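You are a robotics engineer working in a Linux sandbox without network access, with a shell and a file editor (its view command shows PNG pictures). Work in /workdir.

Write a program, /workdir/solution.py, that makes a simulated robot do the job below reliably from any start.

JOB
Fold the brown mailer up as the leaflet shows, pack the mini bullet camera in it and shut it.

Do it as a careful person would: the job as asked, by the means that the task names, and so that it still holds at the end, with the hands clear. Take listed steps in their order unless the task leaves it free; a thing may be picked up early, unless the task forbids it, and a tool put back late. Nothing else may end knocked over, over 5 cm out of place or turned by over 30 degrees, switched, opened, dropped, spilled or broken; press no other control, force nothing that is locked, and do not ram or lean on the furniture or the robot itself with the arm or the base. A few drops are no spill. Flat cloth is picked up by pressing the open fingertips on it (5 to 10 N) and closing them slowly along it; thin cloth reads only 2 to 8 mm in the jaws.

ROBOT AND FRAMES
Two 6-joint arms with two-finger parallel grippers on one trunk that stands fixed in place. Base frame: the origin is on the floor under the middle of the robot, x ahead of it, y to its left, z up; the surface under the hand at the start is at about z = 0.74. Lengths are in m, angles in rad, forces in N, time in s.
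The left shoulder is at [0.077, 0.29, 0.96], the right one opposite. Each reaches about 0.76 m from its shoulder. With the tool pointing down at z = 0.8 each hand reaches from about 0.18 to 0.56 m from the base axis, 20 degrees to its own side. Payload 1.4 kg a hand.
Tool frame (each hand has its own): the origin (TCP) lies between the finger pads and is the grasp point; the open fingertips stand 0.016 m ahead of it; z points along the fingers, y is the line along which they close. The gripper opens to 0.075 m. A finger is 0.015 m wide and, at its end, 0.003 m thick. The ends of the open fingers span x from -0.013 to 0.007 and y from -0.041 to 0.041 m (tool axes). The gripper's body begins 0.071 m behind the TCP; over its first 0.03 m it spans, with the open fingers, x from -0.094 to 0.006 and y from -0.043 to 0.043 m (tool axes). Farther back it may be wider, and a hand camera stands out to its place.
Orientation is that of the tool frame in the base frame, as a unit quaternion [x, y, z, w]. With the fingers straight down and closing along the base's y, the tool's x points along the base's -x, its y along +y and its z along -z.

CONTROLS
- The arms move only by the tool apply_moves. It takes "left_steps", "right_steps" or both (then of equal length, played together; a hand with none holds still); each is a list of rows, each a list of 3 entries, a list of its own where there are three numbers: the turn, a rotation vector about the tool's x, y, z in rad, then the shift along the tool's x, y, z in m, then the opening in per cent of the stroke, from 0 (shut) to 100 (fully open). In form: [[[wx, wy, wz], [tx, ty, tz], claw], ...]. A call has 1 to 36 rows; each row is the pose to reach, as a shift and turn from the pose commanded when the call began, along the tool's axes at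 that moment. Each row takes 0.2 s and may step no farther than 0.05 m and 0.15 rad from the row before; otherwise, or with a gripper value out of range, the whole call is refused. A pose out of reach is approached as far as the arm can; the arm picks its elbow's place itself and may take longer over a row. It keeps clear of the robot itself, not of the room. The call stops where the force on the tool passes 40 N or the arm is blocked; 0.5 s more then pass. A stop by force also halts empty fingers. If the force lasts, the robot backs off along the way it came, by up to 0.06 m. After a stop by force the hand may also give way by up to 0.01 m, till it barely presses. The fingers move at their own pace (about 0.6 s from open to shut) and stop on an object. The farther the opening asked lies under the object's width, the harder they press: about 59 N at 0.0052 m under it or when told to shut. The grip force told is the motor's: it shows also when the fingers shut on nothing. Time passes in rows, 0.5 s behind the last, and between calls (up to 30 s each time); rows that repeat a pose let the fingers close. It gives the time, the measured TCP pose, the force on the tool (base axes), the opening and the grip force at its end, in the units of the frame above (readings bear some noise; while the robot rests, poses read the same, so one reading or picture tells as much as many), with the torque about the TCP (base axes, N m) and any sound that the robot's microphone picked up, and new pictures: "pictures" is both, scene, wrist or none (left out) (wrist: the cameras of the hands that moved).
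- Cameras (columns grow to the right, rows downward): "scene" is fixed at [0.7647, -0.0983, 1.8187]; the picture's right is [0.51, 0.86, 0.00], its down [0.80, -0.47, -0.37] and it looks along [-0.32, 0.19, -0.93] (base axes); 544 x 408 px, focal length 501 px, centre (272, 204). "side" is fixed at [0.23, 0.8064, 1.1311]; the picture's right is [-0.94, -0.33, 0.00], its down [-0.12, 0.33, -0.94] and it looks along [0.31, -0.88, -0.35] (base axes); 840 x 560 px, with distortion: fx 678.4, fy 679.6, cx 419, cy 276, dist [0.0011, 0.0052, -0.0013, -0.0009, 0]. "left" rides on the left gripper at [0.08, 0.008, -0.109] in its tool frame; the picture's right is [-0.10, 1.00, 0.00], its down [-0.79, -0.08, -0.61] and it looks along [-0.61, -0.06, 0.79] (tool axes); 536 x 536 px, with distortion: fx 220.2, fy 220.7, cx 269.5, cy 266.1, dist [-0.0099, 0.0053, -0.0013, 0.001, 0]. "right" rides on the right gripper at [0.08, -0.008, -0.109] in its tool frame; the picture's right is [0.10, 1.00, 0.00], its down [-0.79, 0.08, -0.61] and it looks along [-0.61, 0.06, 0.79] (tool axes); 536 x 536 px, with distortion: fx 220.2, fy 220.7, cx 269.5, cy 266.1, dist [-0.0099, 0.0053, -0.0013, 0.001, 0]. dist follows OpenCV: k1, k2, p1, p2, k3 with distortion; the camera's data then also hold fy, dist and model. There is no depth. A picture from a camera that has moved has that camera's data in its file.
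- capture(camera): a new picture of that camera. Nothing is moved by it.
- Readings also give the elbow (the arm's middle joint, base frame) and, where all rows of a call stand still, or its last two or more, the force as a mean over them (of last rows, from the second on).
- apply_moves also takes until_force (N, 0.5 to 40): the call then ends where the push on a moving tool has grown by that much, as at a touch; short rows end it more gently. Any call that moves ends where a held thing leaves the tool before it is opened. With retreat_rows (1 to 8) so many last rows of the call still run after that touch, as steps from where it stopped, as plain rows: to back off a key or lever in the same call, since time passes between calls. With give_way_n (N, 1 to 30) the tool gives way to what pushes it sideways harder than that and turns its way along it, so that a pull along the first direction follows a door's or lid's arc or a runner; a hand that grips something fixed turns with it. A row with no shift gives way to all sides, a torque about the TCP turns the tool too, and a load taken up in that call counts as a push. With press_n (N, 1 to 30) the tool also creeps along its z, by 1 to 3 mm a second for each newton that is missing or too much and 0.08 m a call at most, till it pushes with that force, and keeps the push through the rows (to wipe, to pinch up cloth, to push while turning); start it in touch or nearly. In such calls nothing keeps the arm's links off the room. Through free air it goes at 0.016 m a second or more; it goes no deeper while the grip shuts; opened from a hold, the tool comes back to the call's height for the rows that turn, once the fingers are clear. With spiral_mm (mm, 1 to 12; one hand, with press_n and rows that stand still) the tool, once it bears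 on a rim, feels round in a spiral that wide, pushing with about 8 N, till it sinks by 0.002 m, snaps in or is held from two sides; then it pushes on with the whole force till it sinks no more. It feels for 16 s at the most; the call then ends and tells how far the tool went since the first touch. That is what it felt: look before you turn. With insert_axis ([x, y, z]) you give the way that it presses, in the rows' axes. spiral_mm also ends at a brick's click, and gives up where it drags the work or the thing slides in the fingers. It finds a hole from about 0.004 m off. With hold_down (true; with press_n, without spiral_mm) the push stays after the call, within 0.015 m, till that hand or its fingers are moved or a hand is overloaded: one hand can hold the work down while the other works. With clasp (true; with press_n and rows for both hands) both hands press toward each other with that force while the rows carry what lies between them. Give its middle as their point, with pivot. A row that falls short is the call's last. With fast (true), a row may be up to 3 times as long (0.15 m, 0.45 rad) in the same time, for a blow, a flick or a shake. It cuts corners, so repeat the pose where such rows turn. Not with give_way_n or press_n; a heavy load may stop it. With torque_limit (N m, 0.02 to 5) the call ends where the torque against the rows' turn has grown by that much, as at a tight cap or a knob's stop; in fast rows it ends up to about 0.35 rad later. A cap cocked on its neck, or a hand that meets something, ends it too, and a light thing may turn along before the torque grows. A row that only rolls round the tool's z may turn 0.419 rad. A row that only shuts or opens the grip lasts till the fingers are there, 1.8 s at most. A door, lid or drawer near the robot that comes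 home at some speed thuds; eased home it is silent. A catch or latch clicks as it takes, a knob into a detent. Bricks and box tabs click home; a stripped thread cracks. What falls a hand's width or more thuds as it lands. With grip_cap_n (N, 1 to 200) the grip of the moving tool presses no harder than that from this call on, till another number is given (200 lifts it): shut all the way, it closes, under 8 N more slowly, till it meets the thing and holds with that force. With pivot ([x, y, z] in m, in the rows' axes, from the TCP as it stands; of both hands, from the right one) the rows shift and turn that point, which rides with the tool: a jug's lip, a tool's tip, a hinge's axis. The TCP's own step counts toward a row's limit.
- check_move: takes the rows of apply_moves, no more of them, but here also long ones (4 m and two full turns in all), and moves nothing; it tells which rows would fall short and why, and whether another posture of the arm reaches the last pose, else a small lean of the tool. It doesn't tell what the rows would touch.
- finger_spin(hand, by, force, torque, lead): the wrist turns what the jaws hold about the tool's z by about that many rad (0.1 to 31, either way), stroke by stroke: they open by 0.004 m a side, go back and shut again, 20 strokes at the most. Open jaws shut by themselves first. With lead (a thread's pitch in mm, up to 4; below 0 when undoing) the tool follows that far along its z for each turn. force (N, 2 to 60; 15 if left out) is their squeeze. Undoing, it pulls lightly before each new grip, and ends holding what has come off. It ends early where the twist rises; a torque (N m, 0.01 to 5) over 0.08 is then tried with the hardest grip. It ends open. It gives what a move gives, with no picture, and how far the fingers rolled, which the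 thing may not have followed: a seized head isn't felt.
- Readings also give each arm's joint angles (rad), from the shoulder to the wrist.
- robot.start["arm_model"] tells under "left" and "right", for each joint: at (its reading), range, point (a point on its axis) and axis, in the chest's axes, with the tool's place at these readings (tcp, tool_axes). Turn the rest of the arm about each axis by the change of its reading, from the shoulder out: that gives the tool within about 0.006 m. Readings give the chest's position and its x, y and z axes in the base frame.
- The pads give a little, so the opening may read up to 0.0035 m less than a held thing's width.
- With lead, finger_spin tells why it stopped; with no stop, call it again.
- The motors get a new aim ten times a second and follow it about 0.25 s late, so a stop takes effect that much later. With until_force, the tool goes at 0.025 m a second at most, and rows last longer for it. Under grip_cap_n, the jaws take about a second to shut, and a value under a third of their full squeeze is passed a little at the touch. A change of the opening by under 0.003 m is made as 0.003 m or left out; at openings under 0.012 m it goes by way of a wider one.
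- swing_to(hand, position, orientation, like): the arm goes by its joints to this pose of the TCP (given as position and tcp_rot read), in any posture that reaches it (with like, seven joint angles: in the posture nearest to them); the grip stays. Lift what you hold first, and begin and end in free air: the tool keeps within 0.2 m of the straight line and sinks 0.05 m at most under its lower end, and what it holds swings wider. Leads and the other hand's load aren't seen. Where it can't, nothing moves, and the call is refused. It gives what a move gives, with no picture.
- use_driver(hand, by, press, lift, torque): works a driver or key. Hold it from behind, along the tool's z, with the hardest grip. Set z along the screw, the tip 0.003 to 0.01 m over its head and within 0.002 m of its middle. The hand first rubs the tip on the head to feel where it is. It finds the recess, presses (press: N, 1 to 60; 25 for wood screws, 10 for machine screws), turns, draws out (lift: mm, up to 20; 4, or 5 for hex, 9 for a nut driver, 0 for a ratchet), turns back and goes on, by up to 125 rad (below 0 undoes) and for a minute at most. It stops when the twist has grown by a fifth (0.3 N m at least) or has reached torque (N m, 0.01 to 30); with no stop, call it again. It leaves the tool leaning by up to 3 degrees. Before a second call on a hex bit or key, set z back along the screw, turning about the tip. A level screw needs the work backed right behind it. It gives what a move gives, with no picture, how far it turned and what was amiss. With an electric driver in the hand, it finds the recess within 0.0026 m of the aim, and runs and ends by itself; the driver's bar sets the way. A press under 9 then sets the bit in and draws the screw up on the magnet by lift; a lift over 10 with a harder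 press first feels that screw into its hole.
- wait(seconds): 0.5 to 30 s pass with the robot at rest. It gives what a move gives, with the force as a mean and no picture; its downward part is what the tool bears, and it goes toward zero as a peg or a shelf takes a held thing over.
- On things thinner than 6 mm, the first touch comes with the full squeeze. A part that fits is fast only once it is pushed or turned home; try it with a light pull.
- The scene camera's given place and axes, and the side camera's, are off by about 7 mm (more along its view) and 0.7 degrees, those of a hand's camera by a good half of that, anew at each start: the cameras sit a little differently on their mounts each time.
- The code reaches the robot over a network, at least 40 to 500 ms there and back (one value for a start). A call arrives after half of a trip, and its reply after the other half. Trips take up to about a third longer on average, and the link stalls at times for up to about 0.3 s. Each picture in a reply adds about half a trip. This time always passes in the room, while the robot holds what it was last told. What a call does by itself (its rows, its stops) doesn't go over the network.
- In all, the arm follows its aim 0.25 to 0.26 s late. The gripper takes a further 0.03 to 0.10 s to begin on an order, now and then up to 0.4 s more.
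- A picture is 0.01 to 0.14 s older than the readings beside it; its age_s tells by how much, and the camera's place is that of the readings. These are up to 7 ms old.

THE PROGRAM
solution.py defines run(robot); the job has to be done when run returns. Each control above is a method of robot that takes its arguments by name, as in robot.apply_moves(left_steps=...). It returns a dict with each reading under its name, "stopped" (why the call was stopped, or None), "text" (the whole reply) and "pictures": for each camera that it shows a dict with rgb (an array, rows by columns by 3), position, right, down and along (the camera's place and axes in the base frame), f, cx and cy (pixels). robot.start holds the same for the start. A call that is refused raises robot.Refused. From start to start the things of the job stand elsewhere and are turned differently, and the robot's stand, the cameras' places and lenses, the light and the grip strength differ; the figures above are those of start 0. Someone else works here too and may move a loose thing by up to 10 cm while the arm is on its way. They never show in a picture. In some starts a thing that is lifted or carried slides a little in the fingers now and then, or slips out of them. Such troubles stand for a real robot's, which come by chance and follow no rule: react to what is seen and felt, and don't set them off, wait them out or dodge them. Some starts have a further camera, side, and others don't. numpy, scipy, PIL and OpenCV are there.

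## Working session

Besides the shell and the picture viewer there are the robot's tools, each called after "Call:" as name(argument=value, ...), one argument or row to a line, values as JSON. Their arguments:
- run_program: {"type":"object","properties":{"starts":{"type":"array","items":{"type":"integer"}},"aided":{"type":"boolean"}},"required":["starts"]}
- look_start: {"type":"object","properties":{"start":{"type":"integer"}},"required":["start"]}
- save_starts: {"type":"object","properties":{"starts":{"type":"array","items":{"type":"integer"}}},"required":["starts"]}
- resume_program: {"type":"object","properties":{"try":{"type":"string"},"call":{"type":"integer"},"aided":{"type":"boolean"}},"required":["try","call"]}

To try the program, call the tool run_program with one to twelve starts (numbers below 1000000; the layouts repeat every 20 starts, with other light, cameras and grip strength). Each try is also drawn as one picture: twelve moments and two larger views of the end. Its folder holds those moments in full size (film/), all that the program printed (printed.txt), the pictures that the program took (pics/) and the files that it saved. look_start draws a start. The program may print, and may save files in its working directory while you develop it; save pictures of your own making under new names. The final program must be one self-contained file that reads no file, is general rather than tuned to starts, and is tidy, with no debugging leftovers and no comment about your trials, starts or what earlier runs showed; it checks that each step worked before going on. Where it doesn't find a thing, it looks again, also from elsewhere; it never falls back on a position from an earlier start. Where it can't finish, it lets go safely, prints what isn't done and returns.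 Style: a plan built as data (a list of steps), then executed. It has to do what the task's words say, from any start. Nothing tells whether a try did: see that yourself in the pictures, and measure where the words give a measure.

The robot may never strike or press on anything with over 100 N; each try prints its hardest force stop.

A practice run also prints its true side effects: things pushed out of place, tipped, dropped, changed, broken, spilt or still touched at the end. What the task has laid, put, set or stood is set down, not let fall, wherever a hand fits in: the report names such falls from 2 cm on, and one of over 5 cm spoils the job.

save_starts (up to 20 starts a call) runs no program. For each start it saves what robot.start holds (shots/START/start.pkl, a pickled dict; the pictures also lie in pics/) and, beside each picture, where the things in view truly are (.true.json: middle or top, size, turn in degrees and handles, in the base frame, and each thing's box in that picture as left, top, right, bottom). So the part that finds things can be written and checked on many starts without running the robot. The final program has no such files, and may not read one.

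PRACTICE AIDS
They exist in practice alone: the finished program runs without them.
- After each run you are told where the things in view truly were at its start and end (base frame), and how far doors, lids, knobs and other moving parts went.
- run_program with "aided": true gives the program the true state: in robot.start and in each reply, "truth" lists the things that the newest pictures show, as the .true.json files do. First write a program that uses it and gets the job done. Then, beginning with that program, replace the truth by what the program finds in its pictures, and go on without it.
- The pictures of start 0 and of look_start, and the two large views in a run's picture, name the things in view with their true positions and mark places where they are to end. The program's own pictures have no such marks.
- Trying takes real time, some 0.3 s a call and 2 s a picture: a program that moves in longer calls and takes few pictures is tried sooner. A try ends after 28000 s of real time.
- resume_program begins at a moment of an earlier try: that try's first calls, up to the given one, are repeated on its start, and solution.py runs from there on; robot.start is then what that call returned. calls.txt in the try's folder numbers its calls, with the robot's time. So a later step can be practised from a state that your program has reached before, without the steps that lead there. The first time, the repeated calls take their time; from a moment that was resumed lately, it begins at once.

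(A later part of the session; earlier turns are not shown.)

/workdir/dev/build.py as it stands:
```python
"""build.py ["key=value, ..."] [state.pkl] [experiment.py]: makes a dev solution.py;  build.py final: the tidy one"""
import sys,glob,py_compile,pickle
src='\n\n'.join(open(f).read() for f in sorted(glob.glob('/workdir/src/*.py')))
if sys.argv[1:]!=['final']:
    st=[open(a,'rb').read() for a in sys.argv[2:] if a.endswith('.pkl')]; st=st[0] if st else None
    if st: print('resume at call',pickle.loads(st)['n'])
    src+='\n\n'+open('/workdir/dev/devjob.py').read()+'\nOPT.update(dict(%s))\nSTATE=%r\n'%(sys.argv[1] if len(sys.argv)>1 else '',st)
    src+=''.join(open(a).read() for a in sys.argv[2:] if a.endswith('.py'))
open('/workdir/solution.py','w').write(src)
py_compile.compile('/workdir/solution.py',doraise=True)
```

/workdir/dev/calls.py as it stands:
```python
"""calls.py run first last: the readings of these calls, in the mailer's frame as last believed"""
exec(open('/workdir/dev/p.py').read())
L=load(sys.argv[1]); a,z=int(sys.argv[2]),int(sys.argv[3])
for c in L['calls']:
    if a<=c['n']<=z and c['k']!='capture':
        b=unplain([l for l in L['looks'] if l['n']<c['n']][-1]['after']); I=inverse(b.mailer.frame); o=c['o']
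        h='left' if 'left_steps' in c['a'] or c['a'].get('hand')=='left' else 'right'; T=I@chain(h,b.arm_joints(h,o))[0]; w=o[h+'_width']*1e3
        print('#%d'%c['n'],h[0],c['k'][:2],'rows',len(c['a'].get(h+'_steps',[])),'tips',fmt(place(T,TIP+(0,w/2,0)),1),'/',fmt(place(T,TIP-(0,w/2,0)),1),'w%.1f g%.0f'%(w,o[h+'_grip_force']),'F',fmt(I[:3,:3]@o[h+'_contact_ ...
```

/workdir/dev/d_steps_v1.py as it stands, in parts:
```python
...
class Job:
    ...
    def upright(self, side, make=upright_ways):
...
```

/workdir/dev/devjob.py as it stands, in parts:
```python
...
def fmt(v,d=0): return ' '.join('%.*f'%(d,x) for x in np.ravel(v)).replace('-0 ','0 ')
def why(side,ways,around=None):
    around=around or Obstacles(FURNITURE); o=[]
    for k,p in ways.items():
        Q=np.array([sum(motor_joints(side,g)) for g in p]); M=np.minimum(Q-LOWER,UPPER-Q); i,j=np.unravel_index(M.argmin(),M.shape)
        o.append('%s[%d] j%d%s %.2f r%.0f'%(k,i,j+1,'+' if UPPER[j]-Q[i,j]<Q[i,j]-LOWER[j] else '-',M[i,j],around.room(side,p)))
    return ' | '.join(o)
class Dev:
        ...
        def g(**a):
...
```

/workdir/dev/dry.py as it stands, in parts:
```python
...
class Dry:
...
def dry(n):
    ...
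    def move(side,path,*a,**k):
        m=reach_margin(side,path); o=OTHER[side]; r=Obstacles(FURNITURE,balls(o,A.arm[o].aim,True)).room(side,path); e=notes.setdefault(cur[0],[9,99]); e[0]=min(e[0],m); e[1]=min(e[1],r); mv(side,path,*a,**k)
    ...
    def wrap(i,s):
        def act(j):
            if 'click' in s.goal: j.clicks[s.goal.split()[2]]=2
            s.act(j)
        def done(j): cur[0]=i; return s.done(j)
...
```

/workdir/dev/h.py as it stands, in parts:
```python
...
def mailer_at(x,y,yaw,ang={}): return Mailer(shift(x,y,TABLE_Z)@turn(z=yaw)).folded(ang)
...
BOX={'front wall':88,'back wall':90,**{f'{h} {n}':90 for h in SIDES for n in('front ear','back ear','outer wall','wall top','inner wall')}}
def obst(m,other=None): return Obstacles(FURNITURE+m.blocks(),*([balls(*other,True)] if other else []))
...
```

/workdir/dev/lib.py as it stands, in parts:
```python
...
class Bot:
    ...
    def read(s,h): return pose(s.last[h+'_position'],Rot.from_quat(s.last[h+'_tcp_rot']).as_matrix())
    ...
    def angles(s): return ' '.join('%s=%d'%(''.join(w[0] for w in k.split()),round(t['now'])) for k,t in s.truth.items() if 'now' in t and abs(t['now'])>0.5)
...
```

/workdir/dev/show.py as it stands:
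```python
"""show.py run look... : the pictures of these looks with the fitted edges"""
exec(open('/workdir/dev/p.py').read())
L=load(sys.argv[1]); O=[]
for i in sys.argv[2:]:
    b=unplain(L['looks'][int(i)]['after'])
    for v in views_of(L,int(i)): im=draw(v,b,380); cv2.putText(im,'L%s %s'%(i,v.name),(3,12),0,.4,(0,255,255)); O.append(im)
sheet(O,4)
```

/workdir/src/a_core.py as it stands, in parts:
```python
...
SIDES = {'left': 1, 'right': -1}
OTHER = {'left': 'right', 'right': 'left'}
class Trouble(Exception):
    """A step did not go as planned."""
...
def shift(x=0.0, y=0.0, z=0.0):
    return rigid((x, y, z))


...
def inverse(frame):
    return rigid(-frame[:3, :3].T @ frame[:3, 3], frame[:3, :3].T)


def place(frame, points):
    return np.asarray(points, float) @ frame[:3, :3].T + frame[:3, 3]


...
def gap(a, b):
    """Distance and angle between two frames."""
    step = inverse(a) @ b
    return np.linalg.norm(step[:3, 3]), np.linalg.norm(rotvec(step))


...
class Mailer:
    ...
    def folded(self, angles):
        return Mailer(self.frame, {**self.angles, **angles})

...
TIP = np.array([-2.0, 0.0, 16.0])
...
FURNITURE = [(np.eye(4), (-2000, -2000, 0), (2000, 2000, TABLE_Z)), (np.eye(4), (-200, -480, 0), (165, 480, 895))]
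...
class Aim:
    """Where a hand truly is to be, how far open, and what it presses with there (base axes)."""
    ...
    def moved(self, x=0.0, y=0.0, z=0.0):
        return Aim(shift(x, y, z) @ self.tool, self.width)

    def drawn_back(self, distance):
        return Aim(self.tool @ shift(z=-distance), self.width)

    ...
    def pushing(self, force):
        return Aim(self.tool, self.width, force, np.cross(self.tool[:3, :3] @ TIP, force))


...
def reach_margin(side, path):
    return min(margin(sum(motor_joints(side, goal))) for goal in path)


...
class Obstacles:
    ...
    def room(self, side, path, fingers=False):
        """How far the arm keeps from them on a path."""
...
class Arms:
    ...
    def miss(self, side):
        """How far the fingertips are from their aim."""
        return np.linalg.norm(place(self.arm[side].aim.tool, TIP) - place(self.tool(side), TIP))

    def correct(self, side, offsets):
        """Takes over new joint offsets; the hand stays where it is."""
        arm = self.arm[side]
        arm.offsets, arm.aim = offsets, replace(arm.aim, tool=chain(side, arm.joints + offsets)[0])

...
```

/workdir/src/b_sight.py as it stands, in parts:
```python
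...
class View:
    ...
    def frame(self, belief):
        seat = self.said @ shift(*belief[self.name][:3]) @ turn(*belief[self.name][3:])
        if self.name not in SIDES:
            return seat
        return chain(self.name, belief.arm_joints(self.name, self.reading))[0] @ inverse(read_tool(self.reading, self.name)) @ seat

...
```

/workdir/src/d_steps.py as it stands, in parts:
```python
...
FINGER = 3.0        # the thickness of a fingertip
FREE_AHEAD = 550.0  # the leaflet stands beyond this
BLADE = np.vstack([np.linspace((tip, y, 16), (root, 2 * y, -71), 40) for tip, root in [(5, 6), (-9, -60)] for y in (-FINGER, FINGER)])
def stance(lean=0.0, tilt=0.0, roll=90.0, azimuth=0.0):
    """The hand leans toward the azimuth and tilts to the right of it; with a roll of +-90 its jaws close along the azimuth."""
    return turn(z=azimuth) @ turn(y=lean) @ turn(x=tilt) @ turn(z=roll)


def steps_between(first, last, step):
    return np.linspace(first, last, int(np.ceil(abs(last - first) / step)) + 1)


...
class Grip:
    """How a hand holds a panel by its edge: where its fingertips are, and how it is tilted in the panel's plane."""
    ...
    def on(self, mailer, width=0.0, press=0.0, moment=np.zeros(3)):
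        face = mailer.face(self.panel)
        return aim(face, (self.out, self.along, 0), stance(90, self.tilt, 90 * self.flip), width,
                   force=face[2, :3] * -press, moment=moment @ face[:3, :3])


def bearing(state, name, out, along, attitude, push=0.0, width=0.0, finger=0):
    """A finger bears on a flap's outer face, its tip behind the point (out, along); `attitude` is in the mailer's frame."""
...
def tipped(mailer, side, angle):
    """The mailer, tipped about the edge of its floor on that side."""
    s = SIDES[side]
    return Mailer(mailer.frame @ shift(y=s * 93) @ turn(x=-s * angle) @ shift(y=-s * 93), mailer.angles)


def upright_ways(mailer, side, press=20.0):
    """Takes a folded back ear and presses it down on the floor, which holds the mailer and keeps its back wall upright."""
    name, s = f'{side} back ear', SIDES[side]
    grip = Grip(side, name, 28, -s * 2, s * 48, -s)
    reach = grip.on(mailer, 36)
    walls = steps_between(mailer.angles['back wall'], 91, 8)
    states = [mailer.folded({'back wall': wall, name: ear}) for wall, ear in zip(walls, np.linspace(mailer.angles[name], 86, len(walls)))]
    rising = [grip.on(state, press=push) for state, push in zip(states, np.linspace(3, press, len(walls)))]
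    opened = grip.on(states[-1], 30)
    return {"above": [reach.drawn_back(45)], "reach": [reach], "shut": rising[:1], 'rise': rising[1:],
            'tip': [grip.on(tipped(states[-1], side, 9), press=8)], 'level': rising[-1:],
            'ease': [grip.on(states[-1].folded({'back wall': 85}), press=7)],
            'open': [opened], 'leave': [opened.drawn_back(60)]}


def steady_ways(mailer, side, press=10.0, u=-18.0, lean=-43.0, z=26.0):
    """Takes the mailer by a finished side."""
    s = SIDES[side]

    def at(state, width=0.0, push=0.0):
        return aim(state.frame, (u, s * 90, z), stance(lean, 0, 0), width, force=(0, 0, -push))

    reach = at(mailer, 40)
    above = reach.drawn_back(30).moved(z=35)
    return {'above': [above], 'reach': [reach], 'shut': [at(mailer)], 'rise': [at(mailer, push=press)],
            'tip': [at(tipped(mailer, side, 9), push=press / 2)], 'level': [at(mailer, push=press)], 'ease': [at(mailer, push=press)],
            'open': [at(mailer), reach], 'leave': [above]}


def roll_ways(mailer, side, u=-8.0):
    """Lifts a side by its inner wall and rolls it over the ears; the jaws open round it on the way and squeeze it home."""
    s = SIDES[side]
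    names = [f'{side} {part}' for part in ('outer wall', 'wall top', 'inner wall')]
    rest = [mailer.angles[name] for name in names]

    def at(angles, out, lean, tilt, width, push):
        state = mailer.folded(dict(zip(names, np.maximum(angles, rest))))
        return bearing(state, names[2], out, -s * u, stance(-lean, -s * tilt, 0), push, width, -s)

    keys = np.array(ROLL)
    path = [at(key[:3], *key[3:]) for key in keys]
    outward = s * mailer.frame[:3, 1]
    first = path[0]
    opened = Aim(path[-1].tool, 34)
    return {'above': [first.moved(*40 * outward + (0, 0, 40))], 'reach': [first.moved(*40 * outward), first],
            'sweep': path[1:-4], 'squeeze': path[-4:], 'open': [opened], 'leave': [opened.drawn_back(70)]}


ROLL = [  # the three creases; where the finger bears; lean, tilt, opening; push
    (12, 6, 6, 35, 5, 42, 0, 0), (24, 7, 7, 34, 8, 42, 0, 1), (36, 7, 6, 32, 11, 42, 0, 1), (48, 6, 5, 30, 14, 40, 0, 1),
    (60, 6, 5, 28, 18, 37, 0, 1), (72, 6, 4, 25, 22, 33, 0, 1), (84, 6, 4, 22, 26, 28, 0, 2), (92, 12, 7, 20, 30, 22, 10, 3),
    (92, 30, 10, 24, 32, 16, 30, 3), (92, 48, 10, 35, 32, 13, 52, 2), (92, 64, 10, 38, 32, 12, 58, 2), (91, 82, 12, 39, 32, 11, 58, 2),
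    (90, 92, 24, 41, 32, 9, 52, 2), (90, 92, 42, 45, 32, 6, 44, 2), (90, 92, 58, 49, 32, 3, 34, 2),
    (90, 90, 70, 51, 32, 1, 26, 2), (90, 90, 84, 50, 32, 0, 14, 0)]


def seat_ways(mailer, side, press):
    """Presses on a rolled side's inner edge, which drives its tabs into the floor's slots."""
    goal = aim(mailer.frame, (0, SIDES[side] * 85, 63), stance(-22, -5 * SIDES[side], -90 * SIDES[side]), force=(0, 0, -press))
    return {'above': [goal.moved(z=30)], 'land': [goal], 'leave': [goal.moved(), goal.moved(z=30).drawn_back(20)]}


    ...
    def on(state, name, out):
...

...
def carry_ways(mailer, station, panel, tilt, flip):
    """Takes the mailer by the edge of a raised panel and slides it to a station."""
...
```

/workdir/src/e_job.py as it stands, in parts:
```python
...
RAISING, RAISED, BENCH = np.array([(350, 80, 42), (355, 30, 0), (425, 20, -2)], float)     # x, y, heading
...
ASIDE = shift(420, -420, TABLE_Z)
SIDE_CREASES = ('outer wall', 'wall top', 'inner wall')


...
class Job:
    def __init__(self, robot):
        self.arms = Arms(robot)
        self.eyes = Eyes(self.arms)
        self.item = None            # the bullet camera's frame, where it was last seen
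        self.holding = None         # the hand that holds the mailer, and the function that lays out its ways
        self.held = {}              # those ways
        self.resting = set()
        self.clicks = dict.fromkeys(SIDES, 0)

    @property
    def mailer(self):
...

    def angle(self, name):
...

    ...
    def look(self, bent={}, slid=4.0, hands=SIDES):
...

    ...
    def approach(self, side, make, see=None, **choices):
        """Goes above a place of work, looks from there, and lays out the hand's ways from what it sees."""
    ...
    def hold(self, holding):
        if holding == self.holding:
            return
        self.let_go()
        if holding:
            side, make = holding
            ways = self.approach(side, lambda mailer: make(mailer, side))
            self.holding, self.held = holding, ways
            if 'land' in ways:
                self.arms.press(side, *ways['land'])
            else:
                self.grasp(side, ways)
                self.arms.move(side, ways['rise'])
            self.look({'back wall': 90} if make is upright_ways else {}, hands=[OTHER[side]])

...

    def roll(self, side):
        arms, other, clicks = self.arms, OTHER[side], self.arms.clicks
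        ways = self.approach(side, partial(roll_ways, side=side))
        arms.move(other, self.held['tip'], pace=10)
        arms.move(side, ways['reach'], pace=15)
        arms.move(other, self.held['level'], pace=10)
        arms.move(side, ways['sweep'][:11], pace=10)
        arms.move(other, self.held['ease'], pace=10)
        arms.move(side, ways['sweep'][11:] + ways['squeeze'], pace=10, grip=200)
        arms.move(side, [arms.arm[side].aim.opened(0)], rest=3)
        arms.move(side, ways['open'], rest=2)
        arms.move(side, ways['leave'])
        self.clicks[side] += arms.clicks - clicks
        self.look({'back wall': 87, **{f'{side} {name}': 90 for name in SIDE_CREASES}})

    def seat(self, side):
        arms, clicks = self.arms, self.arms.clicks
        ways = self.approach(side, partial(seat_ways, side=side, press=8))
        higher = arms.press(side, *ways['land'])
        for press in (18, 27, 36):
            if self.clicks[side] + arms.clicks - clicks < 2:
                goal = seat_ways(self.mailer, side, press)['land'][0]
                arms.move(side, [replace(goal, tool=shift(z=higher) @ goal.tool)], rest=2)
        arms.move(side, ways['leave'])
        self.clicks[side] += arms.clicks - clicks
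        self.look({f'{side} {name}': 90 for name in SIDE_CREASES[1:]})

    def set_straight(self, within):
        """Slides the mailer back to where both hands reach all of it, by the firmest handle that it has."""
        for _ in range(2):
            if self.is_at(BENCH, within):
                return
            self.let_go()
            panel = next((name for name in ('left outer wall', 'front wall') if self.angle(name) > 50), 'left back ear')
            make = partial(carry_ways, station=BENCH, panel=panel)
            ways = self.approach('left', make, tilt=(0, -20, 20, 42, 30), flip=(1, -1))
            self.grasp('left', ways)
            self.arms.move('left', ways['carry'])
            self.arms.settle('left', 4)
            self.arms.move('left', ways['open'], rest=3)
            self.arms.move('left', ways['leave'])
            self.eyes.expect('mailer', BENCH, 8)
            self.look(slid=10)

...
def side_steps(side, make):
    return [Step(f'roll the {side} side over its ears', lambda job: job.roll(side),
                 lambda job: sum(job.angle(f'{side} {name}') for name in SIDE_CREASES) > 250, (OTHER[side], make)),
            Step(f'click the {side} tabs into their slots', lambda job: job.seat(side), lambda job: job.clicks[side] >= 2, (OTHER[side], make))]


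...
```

```bash
cd /workdir && cut -c1-200 runs/072_start2/dev.txt
```

```text
  L0 #342 ssr q0.92 0s | fw=87 bw=52 lfe=82 lbe=86 rfe=81 rbe=87 @422 5 0 | d 7 -3 -1  
  L1 #349 ssl q0.97 1s | bw=92 @423 6 0 | d 7 -4 -1  
  L2 #354 ssl q0.98 0s |  @423 6 0 | d 7 -4 -1 lwt-3 
  L3 #361 ssl q0.97 1s | low=11 lwt=6 liw=5 @423 5 0 | d 6 -5 -1 lwt-3 liw+4 
    #363 up tip -6 91 88 err 1 -1 3 F 2 2 2 w9.5 g0 | 89.3 11.9 11.3 lfe=89 lbe=90 low=89 lwt=12 liw=11 llw=-6 @423 5 0
    #365 over tip -9 94 78 err -4 10 -3 F -3 5 3 w51.2 g0 | 90.4 20.7 37.3 lwt=21 liw=37 @420 3 1
    #368 flat tip -7 76 41 err -1 3 -1 F -1 1 3 w52.3 g0 | 86.5 84.7 38.0 fw=84 bw=86 low=86 lwt=85 llw=-1 @419 2 1
    #370 down tip -5 83 15 err 3 3 3 F -1 1 2 w25.8 g1 | 89.0 92.7 69.5 low=89 lwt=93 liw=70 @420 3 1
MARK 370
    #372 w18 tip -4 85 15 err 4 -2 5 F -1 1 7 w19.5 g9 | 90.4 76.4 91.5 lwt=76 liw=92 @420 3 0
   stop #373: stopped in row 1 (left hand): the held thing left the tool; the commanded pose is now the measured o
    #376 w13 tip -7 88 10 err 1 1 0 F 0 1 1 w12.6 g0 | 89.6 77.6 101.5 liw=102 rbe=85 @423 4 -1
    #378 w10 tip -8 88 10 err 0 2 0 F 0 2 1 w10.3 g1 | 90.1 78.1 101.5 lwt=78 @423 3 -1
    #380 w9 tip -8 89 10 err 0 2 -0 F -2 2 3 w8.4 g54 | 90.4 78.9 101.5  @423 3 -1
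    #382 w8 tip -8 89 10 err 0 2 -0 F -2 1 3 w8.4 g54 | 90.4 78.9 101.5  @423 3 -1
    #384 w7 tip -8 89 10 err 0 2 -0 F -2 2 3 w9.0 g16 | 90.3 79.0 101.4  @423 3 -1
    #386 push10 tip -9 89 9 err -1 3 -1 F 0 0 12 w9.0 g16 | 90.3 79.0 101.3  @423 3 -1
   heard #387: heard: click, click
    #388 push20 tip -12 92 7 err -4 6 -3 F -1 1 22 w9.0 g16 | 90.4 79.8 100.6 fw=86 lwt=80 @423 3 -1
    #390 w13 tip -9 90 6 err -1 4 -4 F -1 2 3 w13.0 g0 | 89.7 79.5 100.8  @422 4 -1
    #392 w20 tip -9 93 6 err -1 6 -4 F -1 2 4 w19.9 g0 | 89.7 79.5 100.6  @422 3 -1
    #394 w30 tip -9 96 7 err -1 10 -3 F -1 3 4 w29.6 g0 | 89.6 79.5 100.2  @422 3 -1
END []
```

```bash
cd /workdir
python3 - <<'E'
s=open('src/d_steps.py').read()
a=s.index("def upright_ways"); b=s.index("def steady_ways")
s=s[:a]+'''def upright_ways(mailer, side, press=20.0):
    """Takes a folded back ear and presses it down, which holds the mailer and keeps its back wall nearly upright."""
    name, s = f'{side} back ear', SIDES[side]
    grip = Grip(side, name, 28, -s * 2, s * 48, -s)
    reach = grip.on(mailer, 36)
    walls = steps_between(mailer.angles['back wall'], 91, 8)
    states = [mailer.folded({'back wall': wall, name: ear}) for wall, ear in zip(walls, np.linspace(mailer.angles[name], 86, len(walls)))]
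    rising = [grip.on(state, press=push) for state, push in zip(states, np.linspace(3, press, len(walls)))]
    eased = states[-1].folded({'back wall': 85})
    lever = place(mailer.frame, (50, s * 45, 0)) - place(grip.on(eased).tool, TIP)
    spread = grip.on(eased, press=14, moment=np.cross(lever, (0, 0, -14)))
    opened = grip.on(eased, 30)
    return {'above': [reach.drawn_back(45)], 'reach': [reach], 'shut': rising[:1], 'rise': rising[1:] + [spread],
            'tip': [grip.on(tipped(eased, side, 9), press=6)], 'level': [spread], 'open': [opened.opened(0), opened], 'leave': [opened.drawn_back(60)]}


'''+s[b:]
s=s.replace(", 'level': [at(mailer, push=press)], 'ease': [at(mailer, push=press)],",", 'level': [at(mailer, push=press)],")
a=s.index("def roll_ways"); b=s.index("ROLL = [")
s=s[:a]+'''def roll_ways(mailer, side, u=-8.0):
    """Lifts a side by its inner wall and rolls it over the ears; the jaws open round it on the way, squeeze it and draw it down.

    A side that is curled already is pushed up by its outer wall.
    """
    s = SIDES[side]
    names = [f'{side} {part}' for part in SIDE_CREASES]
    rest = np.array([mailer.angles[name] for name in names])

    def at(angles, out, lean, tilt, width, push, finger=-1):
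        state = mailer.folded(dict(zip(names, np.maximum(angles, rest))))
        return bearing(state, names[1 - finger], out, -s * u, stance(-lean, -s * tilt, 0), push, width, s * finger)

    path = [at(key[:3], *key[3:]) for key in ROLL if key[0] > min(rest[0], 85) - 12]
    if rest[1:].sum() > 45:
        path = [at((wall, 0, 0), 46, 32, 42, 36, 2, 1) for wall in steps_between(rest[0], 92, 10)]
        path += [at((92, 0, 0), 46, 32, tilt, width, 2, 1) for tilt, width in ((30, 48), (18, 56))]
        path += [at(key[:3], *key[3:]) for key in ROLL[12:]]
    before = path[0].moved(*s * 40 * mailer.frame[:3, 1])
    low = Aim(path[-1].tool, 7)
    high = low.moved(z=4)
    return {'above': [before.moved(z=40)], 'reach': [before, path[0]], 'sweep': path[1:-1],
            'squeeze': [high.opened(18)] * 3 + [high.opened(13)] * 3 + [high.opened(0)] * 3 + [high] * 3,
            'draw': [low.pushing(np.array([0, 0, -24]))] * 3 + [low], 'open': [low.opened(34)], 'leave': [low.opened(34).drawn_back(70)]}


'''+s[b:]
s=s.replace("FREE_AHEAD = 550.0","SIDE_CREASES = ('outer wall', 'wall top', 'inner wall')\nFREE_AHEAD = 550.0")
s=s.replace('''def seat_ways(mailer, side, press):''','''def seat_ways(mailer, side, press, u=0.0):''').replace("(0, SIDES[side] * 85, 63)","(u, SIDES[side] * 85, 63)")
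open('src/d_steps.py','w').write(s)

s=open('src/e_job.py').read()
s=s.replace("SIDE_CREASES = ('outer wall', 'wall top', 'inner wall')\n","")
a=s.index("    def roll(self"); b=s.index("    def set_straight")
s=s[:a]+'''    def roll(self, side):
        arms, other, names = self.arms, OTHER[side], [f'{side} {name}' for name in SIDE_CREASES]
        ways = self.approach(side, partial(roll_ways, side=side))
        rest, clicks = {name: self.angle(name) for name in names}, arms.clicks
        flat = rest[names[0]] < 24
        if flat:
            arms.move(other, self.held['tip'], pace=10)
        arms.move(side, ways['reach'], pace=15)
        if flat:
            arms.move(other, self.held['level'], pace=10)
            self.look(dict(zip(names, (11, 6, 6))), hands=[side])
            if self.angle(names[0]) < 5 or not 80 < self.angle('back wall') < 92:
                raise Trouble('the mailer has slipped')
            arms.correct(side, np.radians(self.eyes.belief[f'{side} joints']))
            ways = roll_ways(self.mailer.folded(rest), side)
        arms.move(side, ways['sweep'], pace=10, grip=200)
        for _ in range(3):
            if arms.clicks < clicks + 2 and arms.miss(side) < 18:
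                arms.move(side, ways['squeeze'] + ways['draw'], pace=10)
        arms.move(side, ways['open'], rest=2)
        arms.move(side, ways['leave'])
        self.clicks[side] += arms.clicks - clicks
        self.look({'back wall': 87, **dict(zip(names, (90, 80, 100) if self.clicks[side] else (70, 65, 75)))})

    def seat(self, side):
        arms, clicks = self.arms, self.arms.clicks
        u = (0, 22, -22)[len(self.seated[side]) % 3]
        ways = self.approach(side, partial(seat_ways, side=side, press=8, u=u))
        higher = arms.press(side, *ways['land'])
        for press in (22, 29, 35):
            goal = seat_ways(self.mailer, side, press, u)['land'][0]
            arms.move(side, [replace(goal, tool=shift(z=higher) @ goal.tool)], rest=2)
            if self.clicks[side] + arms.clicks - clicks >= 2:
                break
        arms.move(side, ways['leave'])
        self.seated[side].append(u)
        self.clicks[side] += arms.clicks - clicks
        self.look({f'{side} {name}': 90 for name in SIDE_CREASES[1:]})

'''+s[b:]
s=s.replace("        self.clicks = dict.fromkeys(SIDES, 0)\n","        self.clicks = dict.fromkeys(SIDES, 0)\n        self.seated = {side: [] for side in SIDES}      # where each side has been pressed home\n")
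s=s.replace("{'back wall': 90} if make is upright_ways","{'back wall': 86} if make is upright_ways")
s=s.replace("""                 lambda job: sum(job.angle(f'{side} {name}') for name in SIDE_CREASES) > 250, (OTHER[side], make)),""","""                 lambda job: job.clicks[side] or job.angle(f'{side} outer wall') > 82, (OTHER[side], make), tries=4),""")
s=s.replace("lambda job: job.clicks[side] >= 2, (OTHER[side], make))]","\n                 lambda job: job.seated[side] and job.clicks[side] >= 2, (OTHER[side], make), back=1)]")
open('src/e_job.py','w').write(s)
s=open('dev/dry.py').read()
s=s.replace("            if 'click' in s.goal: j.clicks[s.goal.split()[2]]=2\n","            if 'roll the' in s.goal: j.clicks[s.goal.split()[2]]=2\n")
open('dev/dry.py','w').write(s)
E
python3 dev/dry.py 2 7; cat > /tmp/t.py <<'E'
exec(open('/workdir/dev/h.py').read())
for r in ((50,50,45),(50,1,1)):
  m=mailer_at(425,10,-2,{**BOX,**{f'{h} {n}':a for h in SIDES for n,a in zip(SIDE_CREASES,r)}})
  w=roll_ways(m,'left'); I=inverse(m.frame)
  print(' ; '.join(fmt(place(I@g.tool,TIP+(0,-g.width/2,0))[1:])+'|'+fmt(place(I@g.tool,TIP+(0,g.width/2,0))[1:]) for g in w['reach']+w['sweep']))
  print(why('left',w)); print(why('right',roll_ways(m,'right')))
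E
python3 /tmp/t.py; python3 dev/build.py "oracle=True,first=12" runs/066_start2/state_13_333.pkl
```

```text
2 [] rows 2120 pics 132 4s | S13:0.88/4 S15:0.98/5
7 [] rows 2112 pics 132 4s | S13:0.88/4 S15:0.98/5
140 54|166 34 ; 100 54|126 34 ; 93 59|120 39 ; 87 63|114 43 ; 81 66|107 45 ; 73 67|100 47 ; 66 68|93 47 ; 52 68|93 47 ; 40 62|93 47 ; 56 32|107 25 ; 53 29|97 25 ; 59 18|93 17 ; 67 12|93 12
above[0] j3+ 0.78 r98 | reach[1] j3+ 0.75 r58 | sweep[0] j3+ 0.75 r55 | squeeze[0] j3+ 0.95 r57 | draw[0] j3+ 0.87 r53 | open[0] j3+ 0.95 r53 | leave[0] j3+ 0.87 r48
above[0] j3+ 0.68 r85 | reach[0] j3+ 0.65 r58 | sweep[0] j3+ 0.68 r55 | squeeze[0] j3+ 1.01 r57 | draw[0] j3+ 0.93 r53 | open[0] j3+ 1.01 r53 | leave[0] j3+ 0.94 r42
193 75|193 75 ; 153 75|153 75 ; 139 83|139 83 ; 121 87|121 87 ; 102 88|102 88 ; 87 86|96 83 ; 76 87|105 80 ; 59 86|109 76 ; 50 76|106 66 ; 46 62|103 52 ; 48 45|99 39 ; 51 31|95 27 ; 59 18|93 17 ; 67 12|93 12
above[0] j5- 0.82 r131 | reach[0] j5- 0.82 r117 | sweep[4] j3+ 0.88 r55 | squeeze[0] j3+ 0.95 r57 | draw[0] j3+ 0.87 r53 | open[0] j3+ 0.95 r53 | leave[0] j3+ 0.87 r48
above[0] j5- 0.85 r113 | reach[0] j5- 0.85 r107 | sweep[3] j3+ 0.87 r55 | squeeze[0] j3+ 1.01 r57 | draw[0] j3+ 0.93 r53 | open[0] j3+ 1.01 r53 | leave[0] j3+ 0.94 r42
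resume at call 333
```

Call:
resume_program(
  try="066_start2",
  call=333,
  aided=true,
)

```text
start 2: the program ran to its end; ended at 872 s after 312 calls; force stops 0; side effects: none; picture: runs/073_start2/film.png
truly, at the start (base frame, m): brown mailer middle [0.272, 0.145, 0.741], turned -101.0 degrees; mini bullet camera middle [0.378, -0.123, 0.761], turned -137.0 degrees; brown mailer inside top [0.276, 0.144, 0.743], turned -101.0 degrees; brown mailer left outer wall middle [0.295, 0.265, 0.741], turned to -0.0 degrees (shut 90.0, open 0.0); brown mailer left wall top middle [0.301, 0.297, 0.741], turned to 0.0 degrees (shut 90.0, open 0.0); brown mailer left back ear middle [0.373, 0.241, 0.741], turned to 0.0 degrees (shut 90.0, open 0.0); brown mailer left inner wall middle [0.307, 0.328, 0.741], turned to 0.0 degrees (shut 90.0, open 0.0); brown mailer left front ear middle [0.213, 0.272, 0.741], turned to -0.0 degrees (shut 90.0, open 0.0); brown mailer back wall middle [0.354, 0.13, 0.741], turned to -0.0 degrees (shut 90.0, open 0.0); brown mailer front wall middle [0.191, 0.161, 0.741], turned to 0.0 degrees (shut 90.0, open 0.0); brown mailer left lid wing middle [0.453, 0.216, 0.741], turned to 0.0 degrees (shut 90.0, open 0.0); brown mailer lid middle [0.433, 0.114, 0.741], turned to -0.0 degrees (shut 90.0, open 0.0); brown mailer right back ear middle [0.331, 0.018, 0.741], turned to 0.0 degrees (shut 90.0, open 0.0); brown mailer right outer wall middle [0.249, 0.025, 0.741], turned to -0.0 degrees (shut 90.0, open 0.0); brown mailer right front ear middle [0.17, 0.049, 0.741], turned to -0.0 degrees (shut 90.0, open 0.0); brown mailer tuck flap middle [0.51, 0.1, 0.741], turned to -0.0 degrees (shut 90.0, open 0.0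)
truly, at the end (base frame, m): brown mailer left wall top middle [0.418, 0.126, 0.8], turned to 81.3 degrees (shut 90.0, open 0.0); brown mailer left outer wall middle [0.418, 0.129, 0.771], turned to 89.6 degrees (shut 90.0, open 0.0); brown mailer left inner wall middle [0.418, 0.122, 0.772], turned to 97.9 degrees (shut 90.0, open 0.0); brown mailer left lid wing middle [0.418, 0.118, 0.776], turned to 89.0 degrees (shut 90.0, open 0.0); brown mailer right wall top middle [0.423, -0.054, 0.8], turned to 84.1 degrees (shut 90.0, open 0.0); brown mailer right outer wall middle [0.423, -0.058, 0.771], turned to 89.5 degrees (shut 90.0, open 0.0); brown mailer right inner wall middle [0.423, -0.051, 0.772], turned to 95.2 degrees (shut 90.0, open 0.0); brown mailer right lid wing middle [0.423, -0.047, 0.776], turned to 88.9 degrees (shut 90.0, open 0.0); brown mailer lid middle [0.421, 0.036, 0.797], turned to 91.0 degrees (shut 90.0, open 0.0); brown mailer front wall middle [0.366, 0.034, 0.77], turned to 89.1 degrees (shut 90.0, open 0.0); brown mailer tuck flap middle [0.369, 0.034, 0.77], turned to 88.5 degrees (shut 90.0, open 0.0); brown mailer back wall middle [0.474, 0.037, 0.771], turned to 91.3 degrees (shut 90.0, open 0.0); mailer leaflet middle [0.722, 0.223, 0.873], turned -107.0 degrees
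truly, parts that move: brown mailer left outer wall turns from 90 (shut) to 0 (open) degrees: -0 at the start, -0 to 90.3 on the way, 89.6 at the end; brown mailer left wall top turns from 90 (shut) to 0 (open) degrees: 0 at the start, 0 to 91.2 on the way, 81.3 at the end; brown mailer left back ear turns from 90 (shut) to 0 (open) degrees: 0 at the start, 0 to 89.8 on the way, 89.5 at the end; brown mailer left inner wall turns from 90 (shut) to 0 (open) degrees: 0 at the start, 0 to 111.1 on the way, 97.9 at the end; brown mailer left front ear turns from 90 (shut) to 0 (open) degrees: -0 at the start, -0 to 89.8 on the way, 89.5 at the end; brown mailer back wall turns from 90 (shut) to 0 (open) degrees: -0 at the start, -0 to 91.3 on the way, 91.3 at the end; brown mailer front wall turns from 90 (shut) to 0 (open) degrees: 0 at the start, 0 to 89.5 on the way, 89.1 at the end; brown mailer left lid wing turns from 90 (shut) to 0 (open) degrees: 0 at the start, -0.8 to 164.3 on the way, 89 at the end
click the left tabs into their slots: things keep moving
left []
```

```bash
cd /workdir && python3 dev/brief.py 073
```

```text
== 073_start2
S12#333 [L0 fw=87 bw=52 lfe=82 lbe=86 rfe=81 rbe=87 @423 5 0] [L1 bw=87 rbe=85 ERR rwt-3] [L2  ERR rwt-3] [L3 low=10 lwt=5 liw=5 ERR lwt-4 liw+8] <stop #361 left-tool> <click click> [L4 lfe=90 lbe=90 low=90 lwt=79 liw=100 @418 0 -1 ERR lfe-5 lbe-4 liw+7 riw+3]
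S13#371 [L5  @418 -23 -2 z743 ERR lfe-5 lbe-5 riw+4] [L6  @412 -48 -4 z745 ERR lbe-5 lwt+4 riw+5 rlw-4] [L7  @404 -72 -6 z745 ERR l-3 lbe-5 lwt+6 liw-4 riw+6 rlw-5] [L8  @394 -96 -9 z745 ERR l-3 liw-4 rlw-4] [L9  @393 -104 -11 ERR liw-4]
S12#404
S13#404 [L10  ERR liw-3] [L11  @419 23 -2 ERR lwt-3 liw-3] [L12  ERR liw-4] [L13 bw=91 z746 ERR lwt-4 liw-4] [L14  z746 ERR lwt-4 liw-4] [L15 bw=87 lwt=84 liw=95 ERR liw+8]
S14#446 [L16  ERR lfe-3 lbe-4 lwt-3 liw+4] [L17  ERR lfe-4 lbe-4 lwt-4 liw+4] [L18  ERR lfe-4 lbe-4 lwt-4 liw+4] [L19 row=10 rwt=5 riw=4 z743 ERR lfe-4 lbe-5 rwt-4] <stop #474 left-tool> <click click> [L20 fw=89 bw=89 rfe=90 rbe=90 row=90 rwt=82 riw=98 ERR lfe-4 lbe-4 rfe-3 rbe-3 rwt+6]
S15#482 [L21  ERR lfe-4 liw+3 rfe-4 rbe-3] [L22 rwt=84 riw=95 ERR lfe-5 lwt-4 rbe-3 rwt+3 riw+6]
S16#498 {I23 item 412 -408 0 true 409 -410 761 180} [L24 lwt=82 liw=97 @423 34 3 ERR lfe-5 low+3 rfe-5 rbe+5 rwt+6] {I25 item 434 42 172 true 423 34 764 -5} [L26  ERR rfe-5]
S17#523 [L27  ERR liw+5 rwt-4] [L28  @418 39 3 ERR liw+5 rwt-5] [L29  ERR row+5 rwt-7] [L30 l=-3 tf=53 ERR rfe-4]
S18#549 [L31  ERR rfe-4 rbe-3 riw+3] [L32 llw=86 ERR rfe-4 rbe-3 riw+4]
S19#562 [L33  ERR lfe+4 rfe-5 rbe-5 riw+7] [L34  ERR lfe+4 lbe-5] [L35  ERR lfe+4 lbe-5] [L36 rlw=85 ERR fw-3 lfe+3 rbe-7]
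S20#590 [L37  ERR lfe+4] [L38 bw=91 l=39 tf=82 rlw=87] [L39  ERR rfe-4] [L40  ERR rfe-3] [L41 l=91 tf=88 llw=89 rlw=89 ERR tf-4 rfe-6] {END []}
```

```bash
cd /workdir && python3 dev/show.py 073 4 5 6 && python3 dev/calls.py 073 358 392
```

```text
#360 l ap rows 35 tips -4.2 92.5 18.2 / -4.2 68.0 18.6 w24.6 g11 F -2 1 6 
#361 l ap rows 27 tips -3.1 95.5 18.3 / -2.9 77.7 18.5 w17.8 g1 F 1 -1 -1 stopped in row 2 (left hand): the held thing left the tool; the commanded pose is now the measured one
#362 r ap rows 5 tips 24.2 -93.6 27.4 / 24.4 -95.7 27.4 w2.1 g54 F 3 4 10 
#363 l ap rows 26 tips -4.3 93.6 17.1 / -4.2 85.0 17.1 w8.6 g37 F -5 1 9 
#364 l ap rows 27 tips -6.5 91.7 16.4 / -6.5 83.1 16.4 w8.6 g32 F -3 3 9 
#365 l ap rows 27 tips -7.6 91.7 15.0 / -7.6 82.7 15.1 w9.0 g20 F -5 2 9 
#366 l ap rows 3 tips -8.2 103.5 13.9 / -8.2 69.5 13.9 w34.0 g0 F -1 1 2 
#367 l ap rows 5 tips -44.9 102.9 67.6 / -45.1 68.9 67.6 w34.0 g0 F 3 -1 -1 
#372 l ap rows 10 tips -72.9 352.9 165.8 / -71.0 278.0 165.8 w75.0 g0 F 0 -1 -1 
#373 r ap rows 9 tips -8.4 -77.0 80.0 / -5.7 -107.0 80.5 w30.2 g0 F 2 0 -1 
#374 r ap rows 10 tips -58.9 -272.2 167.8 / -57.0 -347.1 170.0 w75.0 g0 F -1 0 -1 
#375 r sw rows 0 tips -56.6 -268.9 168.0 / -55.3 -343.9 168.0 w75.0 g0 F 3 1 1 
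#376 l ap rows 10 tips 4.4 114.7 91.5 / 4.7 78.8 92.7 w35.9 g0 F -2 2 3 
#377 l sw rows 0 tips 7.6 113.0 90.9 / 7.8 77.1 92.2 w35.9 g0 F -2 2 1 
#381 l ap rows 5 tips 7.7 112.0 91.3 / 8.0 76.1 92.2 w35.9 g0 F -2 3 2 
#382 l sw rows 0 tips 7.7 112.0 91.3 / 8.0 76.1 92.2 w35.9 g0 F -3 3 2 
#386 l ap rows 5 tips 8.7 111.7 90.9 / 9.2 75.8 91.6 w35.9 g0 F 0 2 3 
#387 l sw rows 0 tips 8.2 111.9 91.5 / 8.6 76.0 92.1 w35.9 g0 F -3 3 2 
#391 l ap rows 5 tips 8.1 112.0 92.0 / 8.5 76.1 92.4 w35.9 g0 F 2 0 4 
#392 l sw rows 0 tips 7.7 112.0 91.7 / 8.0 76.1 92.2 w35.9 g0 F 0 2 3 
```

View /workdir/dev/m.png

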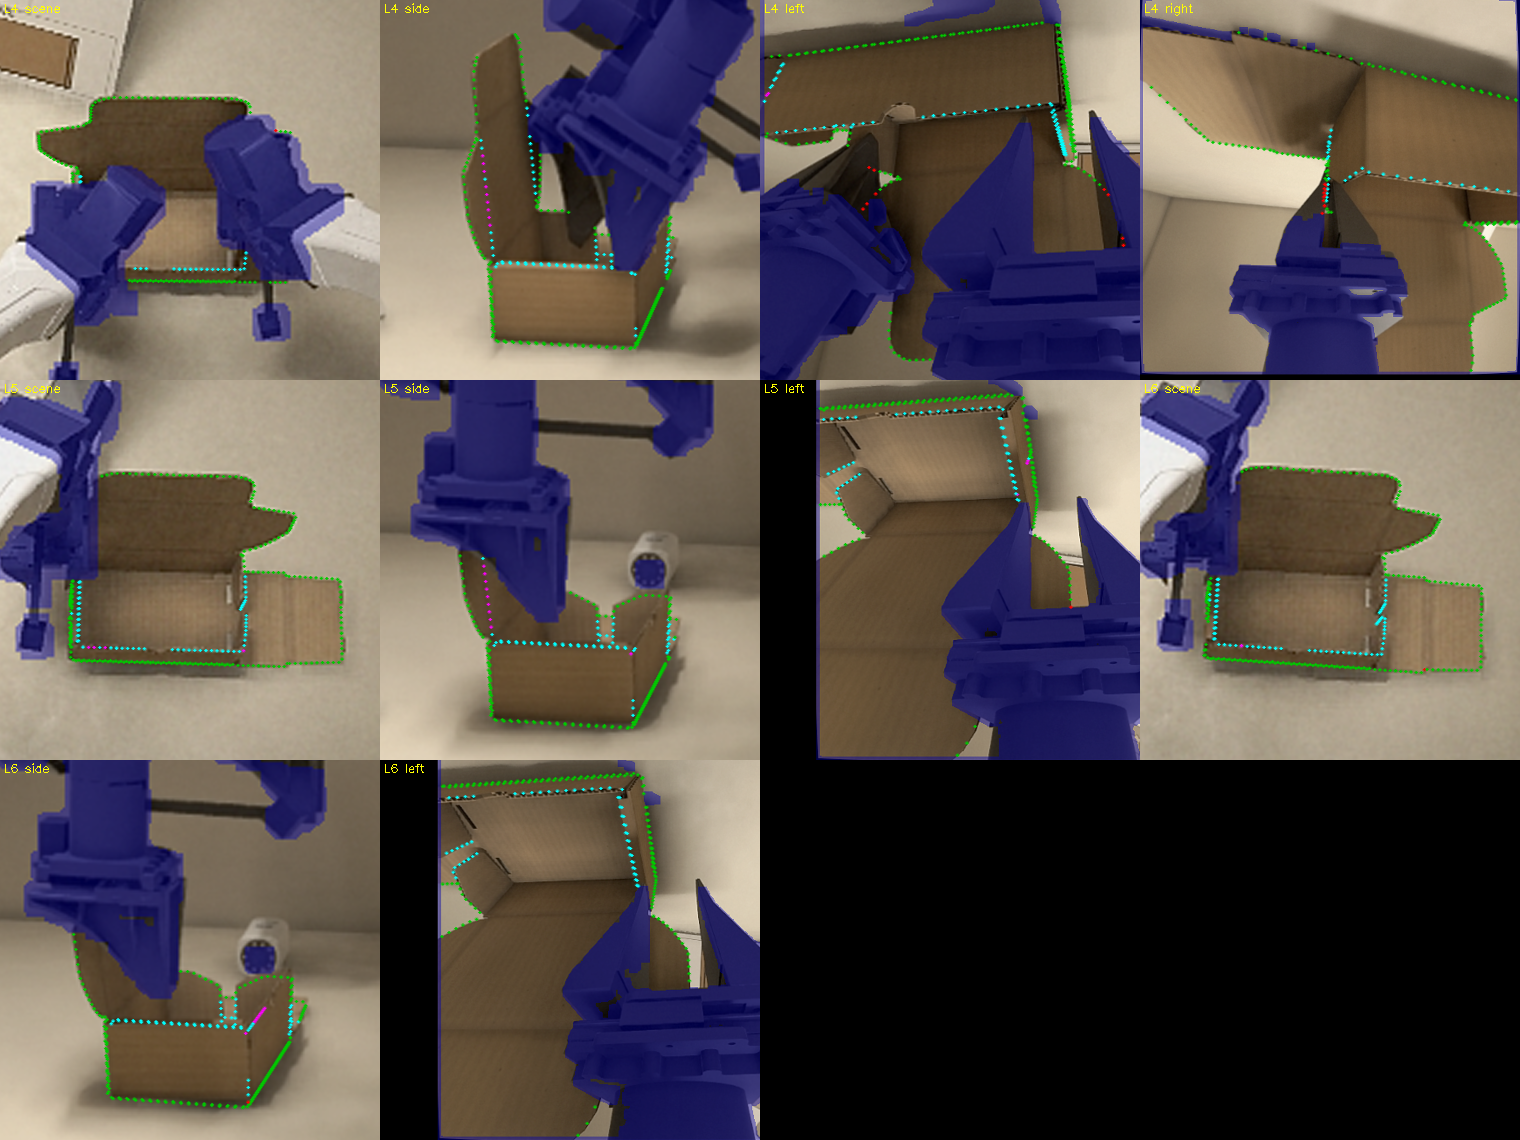

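```bash
cd /workdir && grep heard runs/073_start2/dev.txt; cat > /tmp/t.py <<'E'
exec(open('/workdir/dev/h.py').read())
m=mailer_at(425,10,-2,BOX)
g0=steady_ways(m,'left')['shut'][0]
for tilt,flip,al in product((43,-43),(1,-1),(18,-18)):
    print(tilt,flip,al,fmt(gap(g0.tool,Grip('left','left outer wall',25,al,tilt,flip).on(m).tool)))
m=mailer_at(425,10,-2,{'front wall':80,'back wall':66})
for p,ang in (('front wall',{}),('left back ear',{'front wall':0,'left back ear':20})):
  mm=m.folded(ang)
  for tilt,flip in product((0,-20,20,42,30),(1,-1)):
    w=carry_ways(mm,BENCH,p,tilt,flip); print(p,tilt,flip,'%.2f'%reach_margin('left',flat(w)),'%.0f'%obst(mm).room('left',w['above']+w['reach']), '%.0f'%Obstacles(FURNITURE).room('left',flat(w)))
E
python3 /tmp/t.py
```

```text
   heard #365: heard: click, click
   heard #476: heard: click, click
43 1 18 25 180
43 1 -18 61 180
43 -1 18 22 86
43 -1 -18 58 86
-43 1 18 5 180
-43 1 -18 39 180
-43 -1 18 3 0
-43 -1 -18 36 0
front wall 0 1 0.70 55 107
front wall 0 -1 -0.21 55 107
front wall -20 1 0.16 24 75
front wall -20 -1 -0.43 44 100
front wall 20 1 1.05 44 100
front wall 20 -1 -0.06 24 75
front wall 42 1 0.76 -2 45
front wall 42 -1 0.01 -16 30
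front wall 30 1 0.90 21 76
front wall 30 -1 -0.02 4 55
left back ear 0 1 -1.05 -21 -21
left back ear 0 -1 0.16 -23 -23
left back ear -20 1 -0.90 -36 -36
left back ear -20 -1 -0.90 -35 -35
left back ear 20 1 -0.26 -14 -14
left back ear 20 -1 0.43 -4 -4
left back ear 42 1 -0.04 20 31
left back ear 42 -1 0.51 2 52
left back ear 30 1 -0.11 7 7
left back ear 30 -1 0.58 22 22
```

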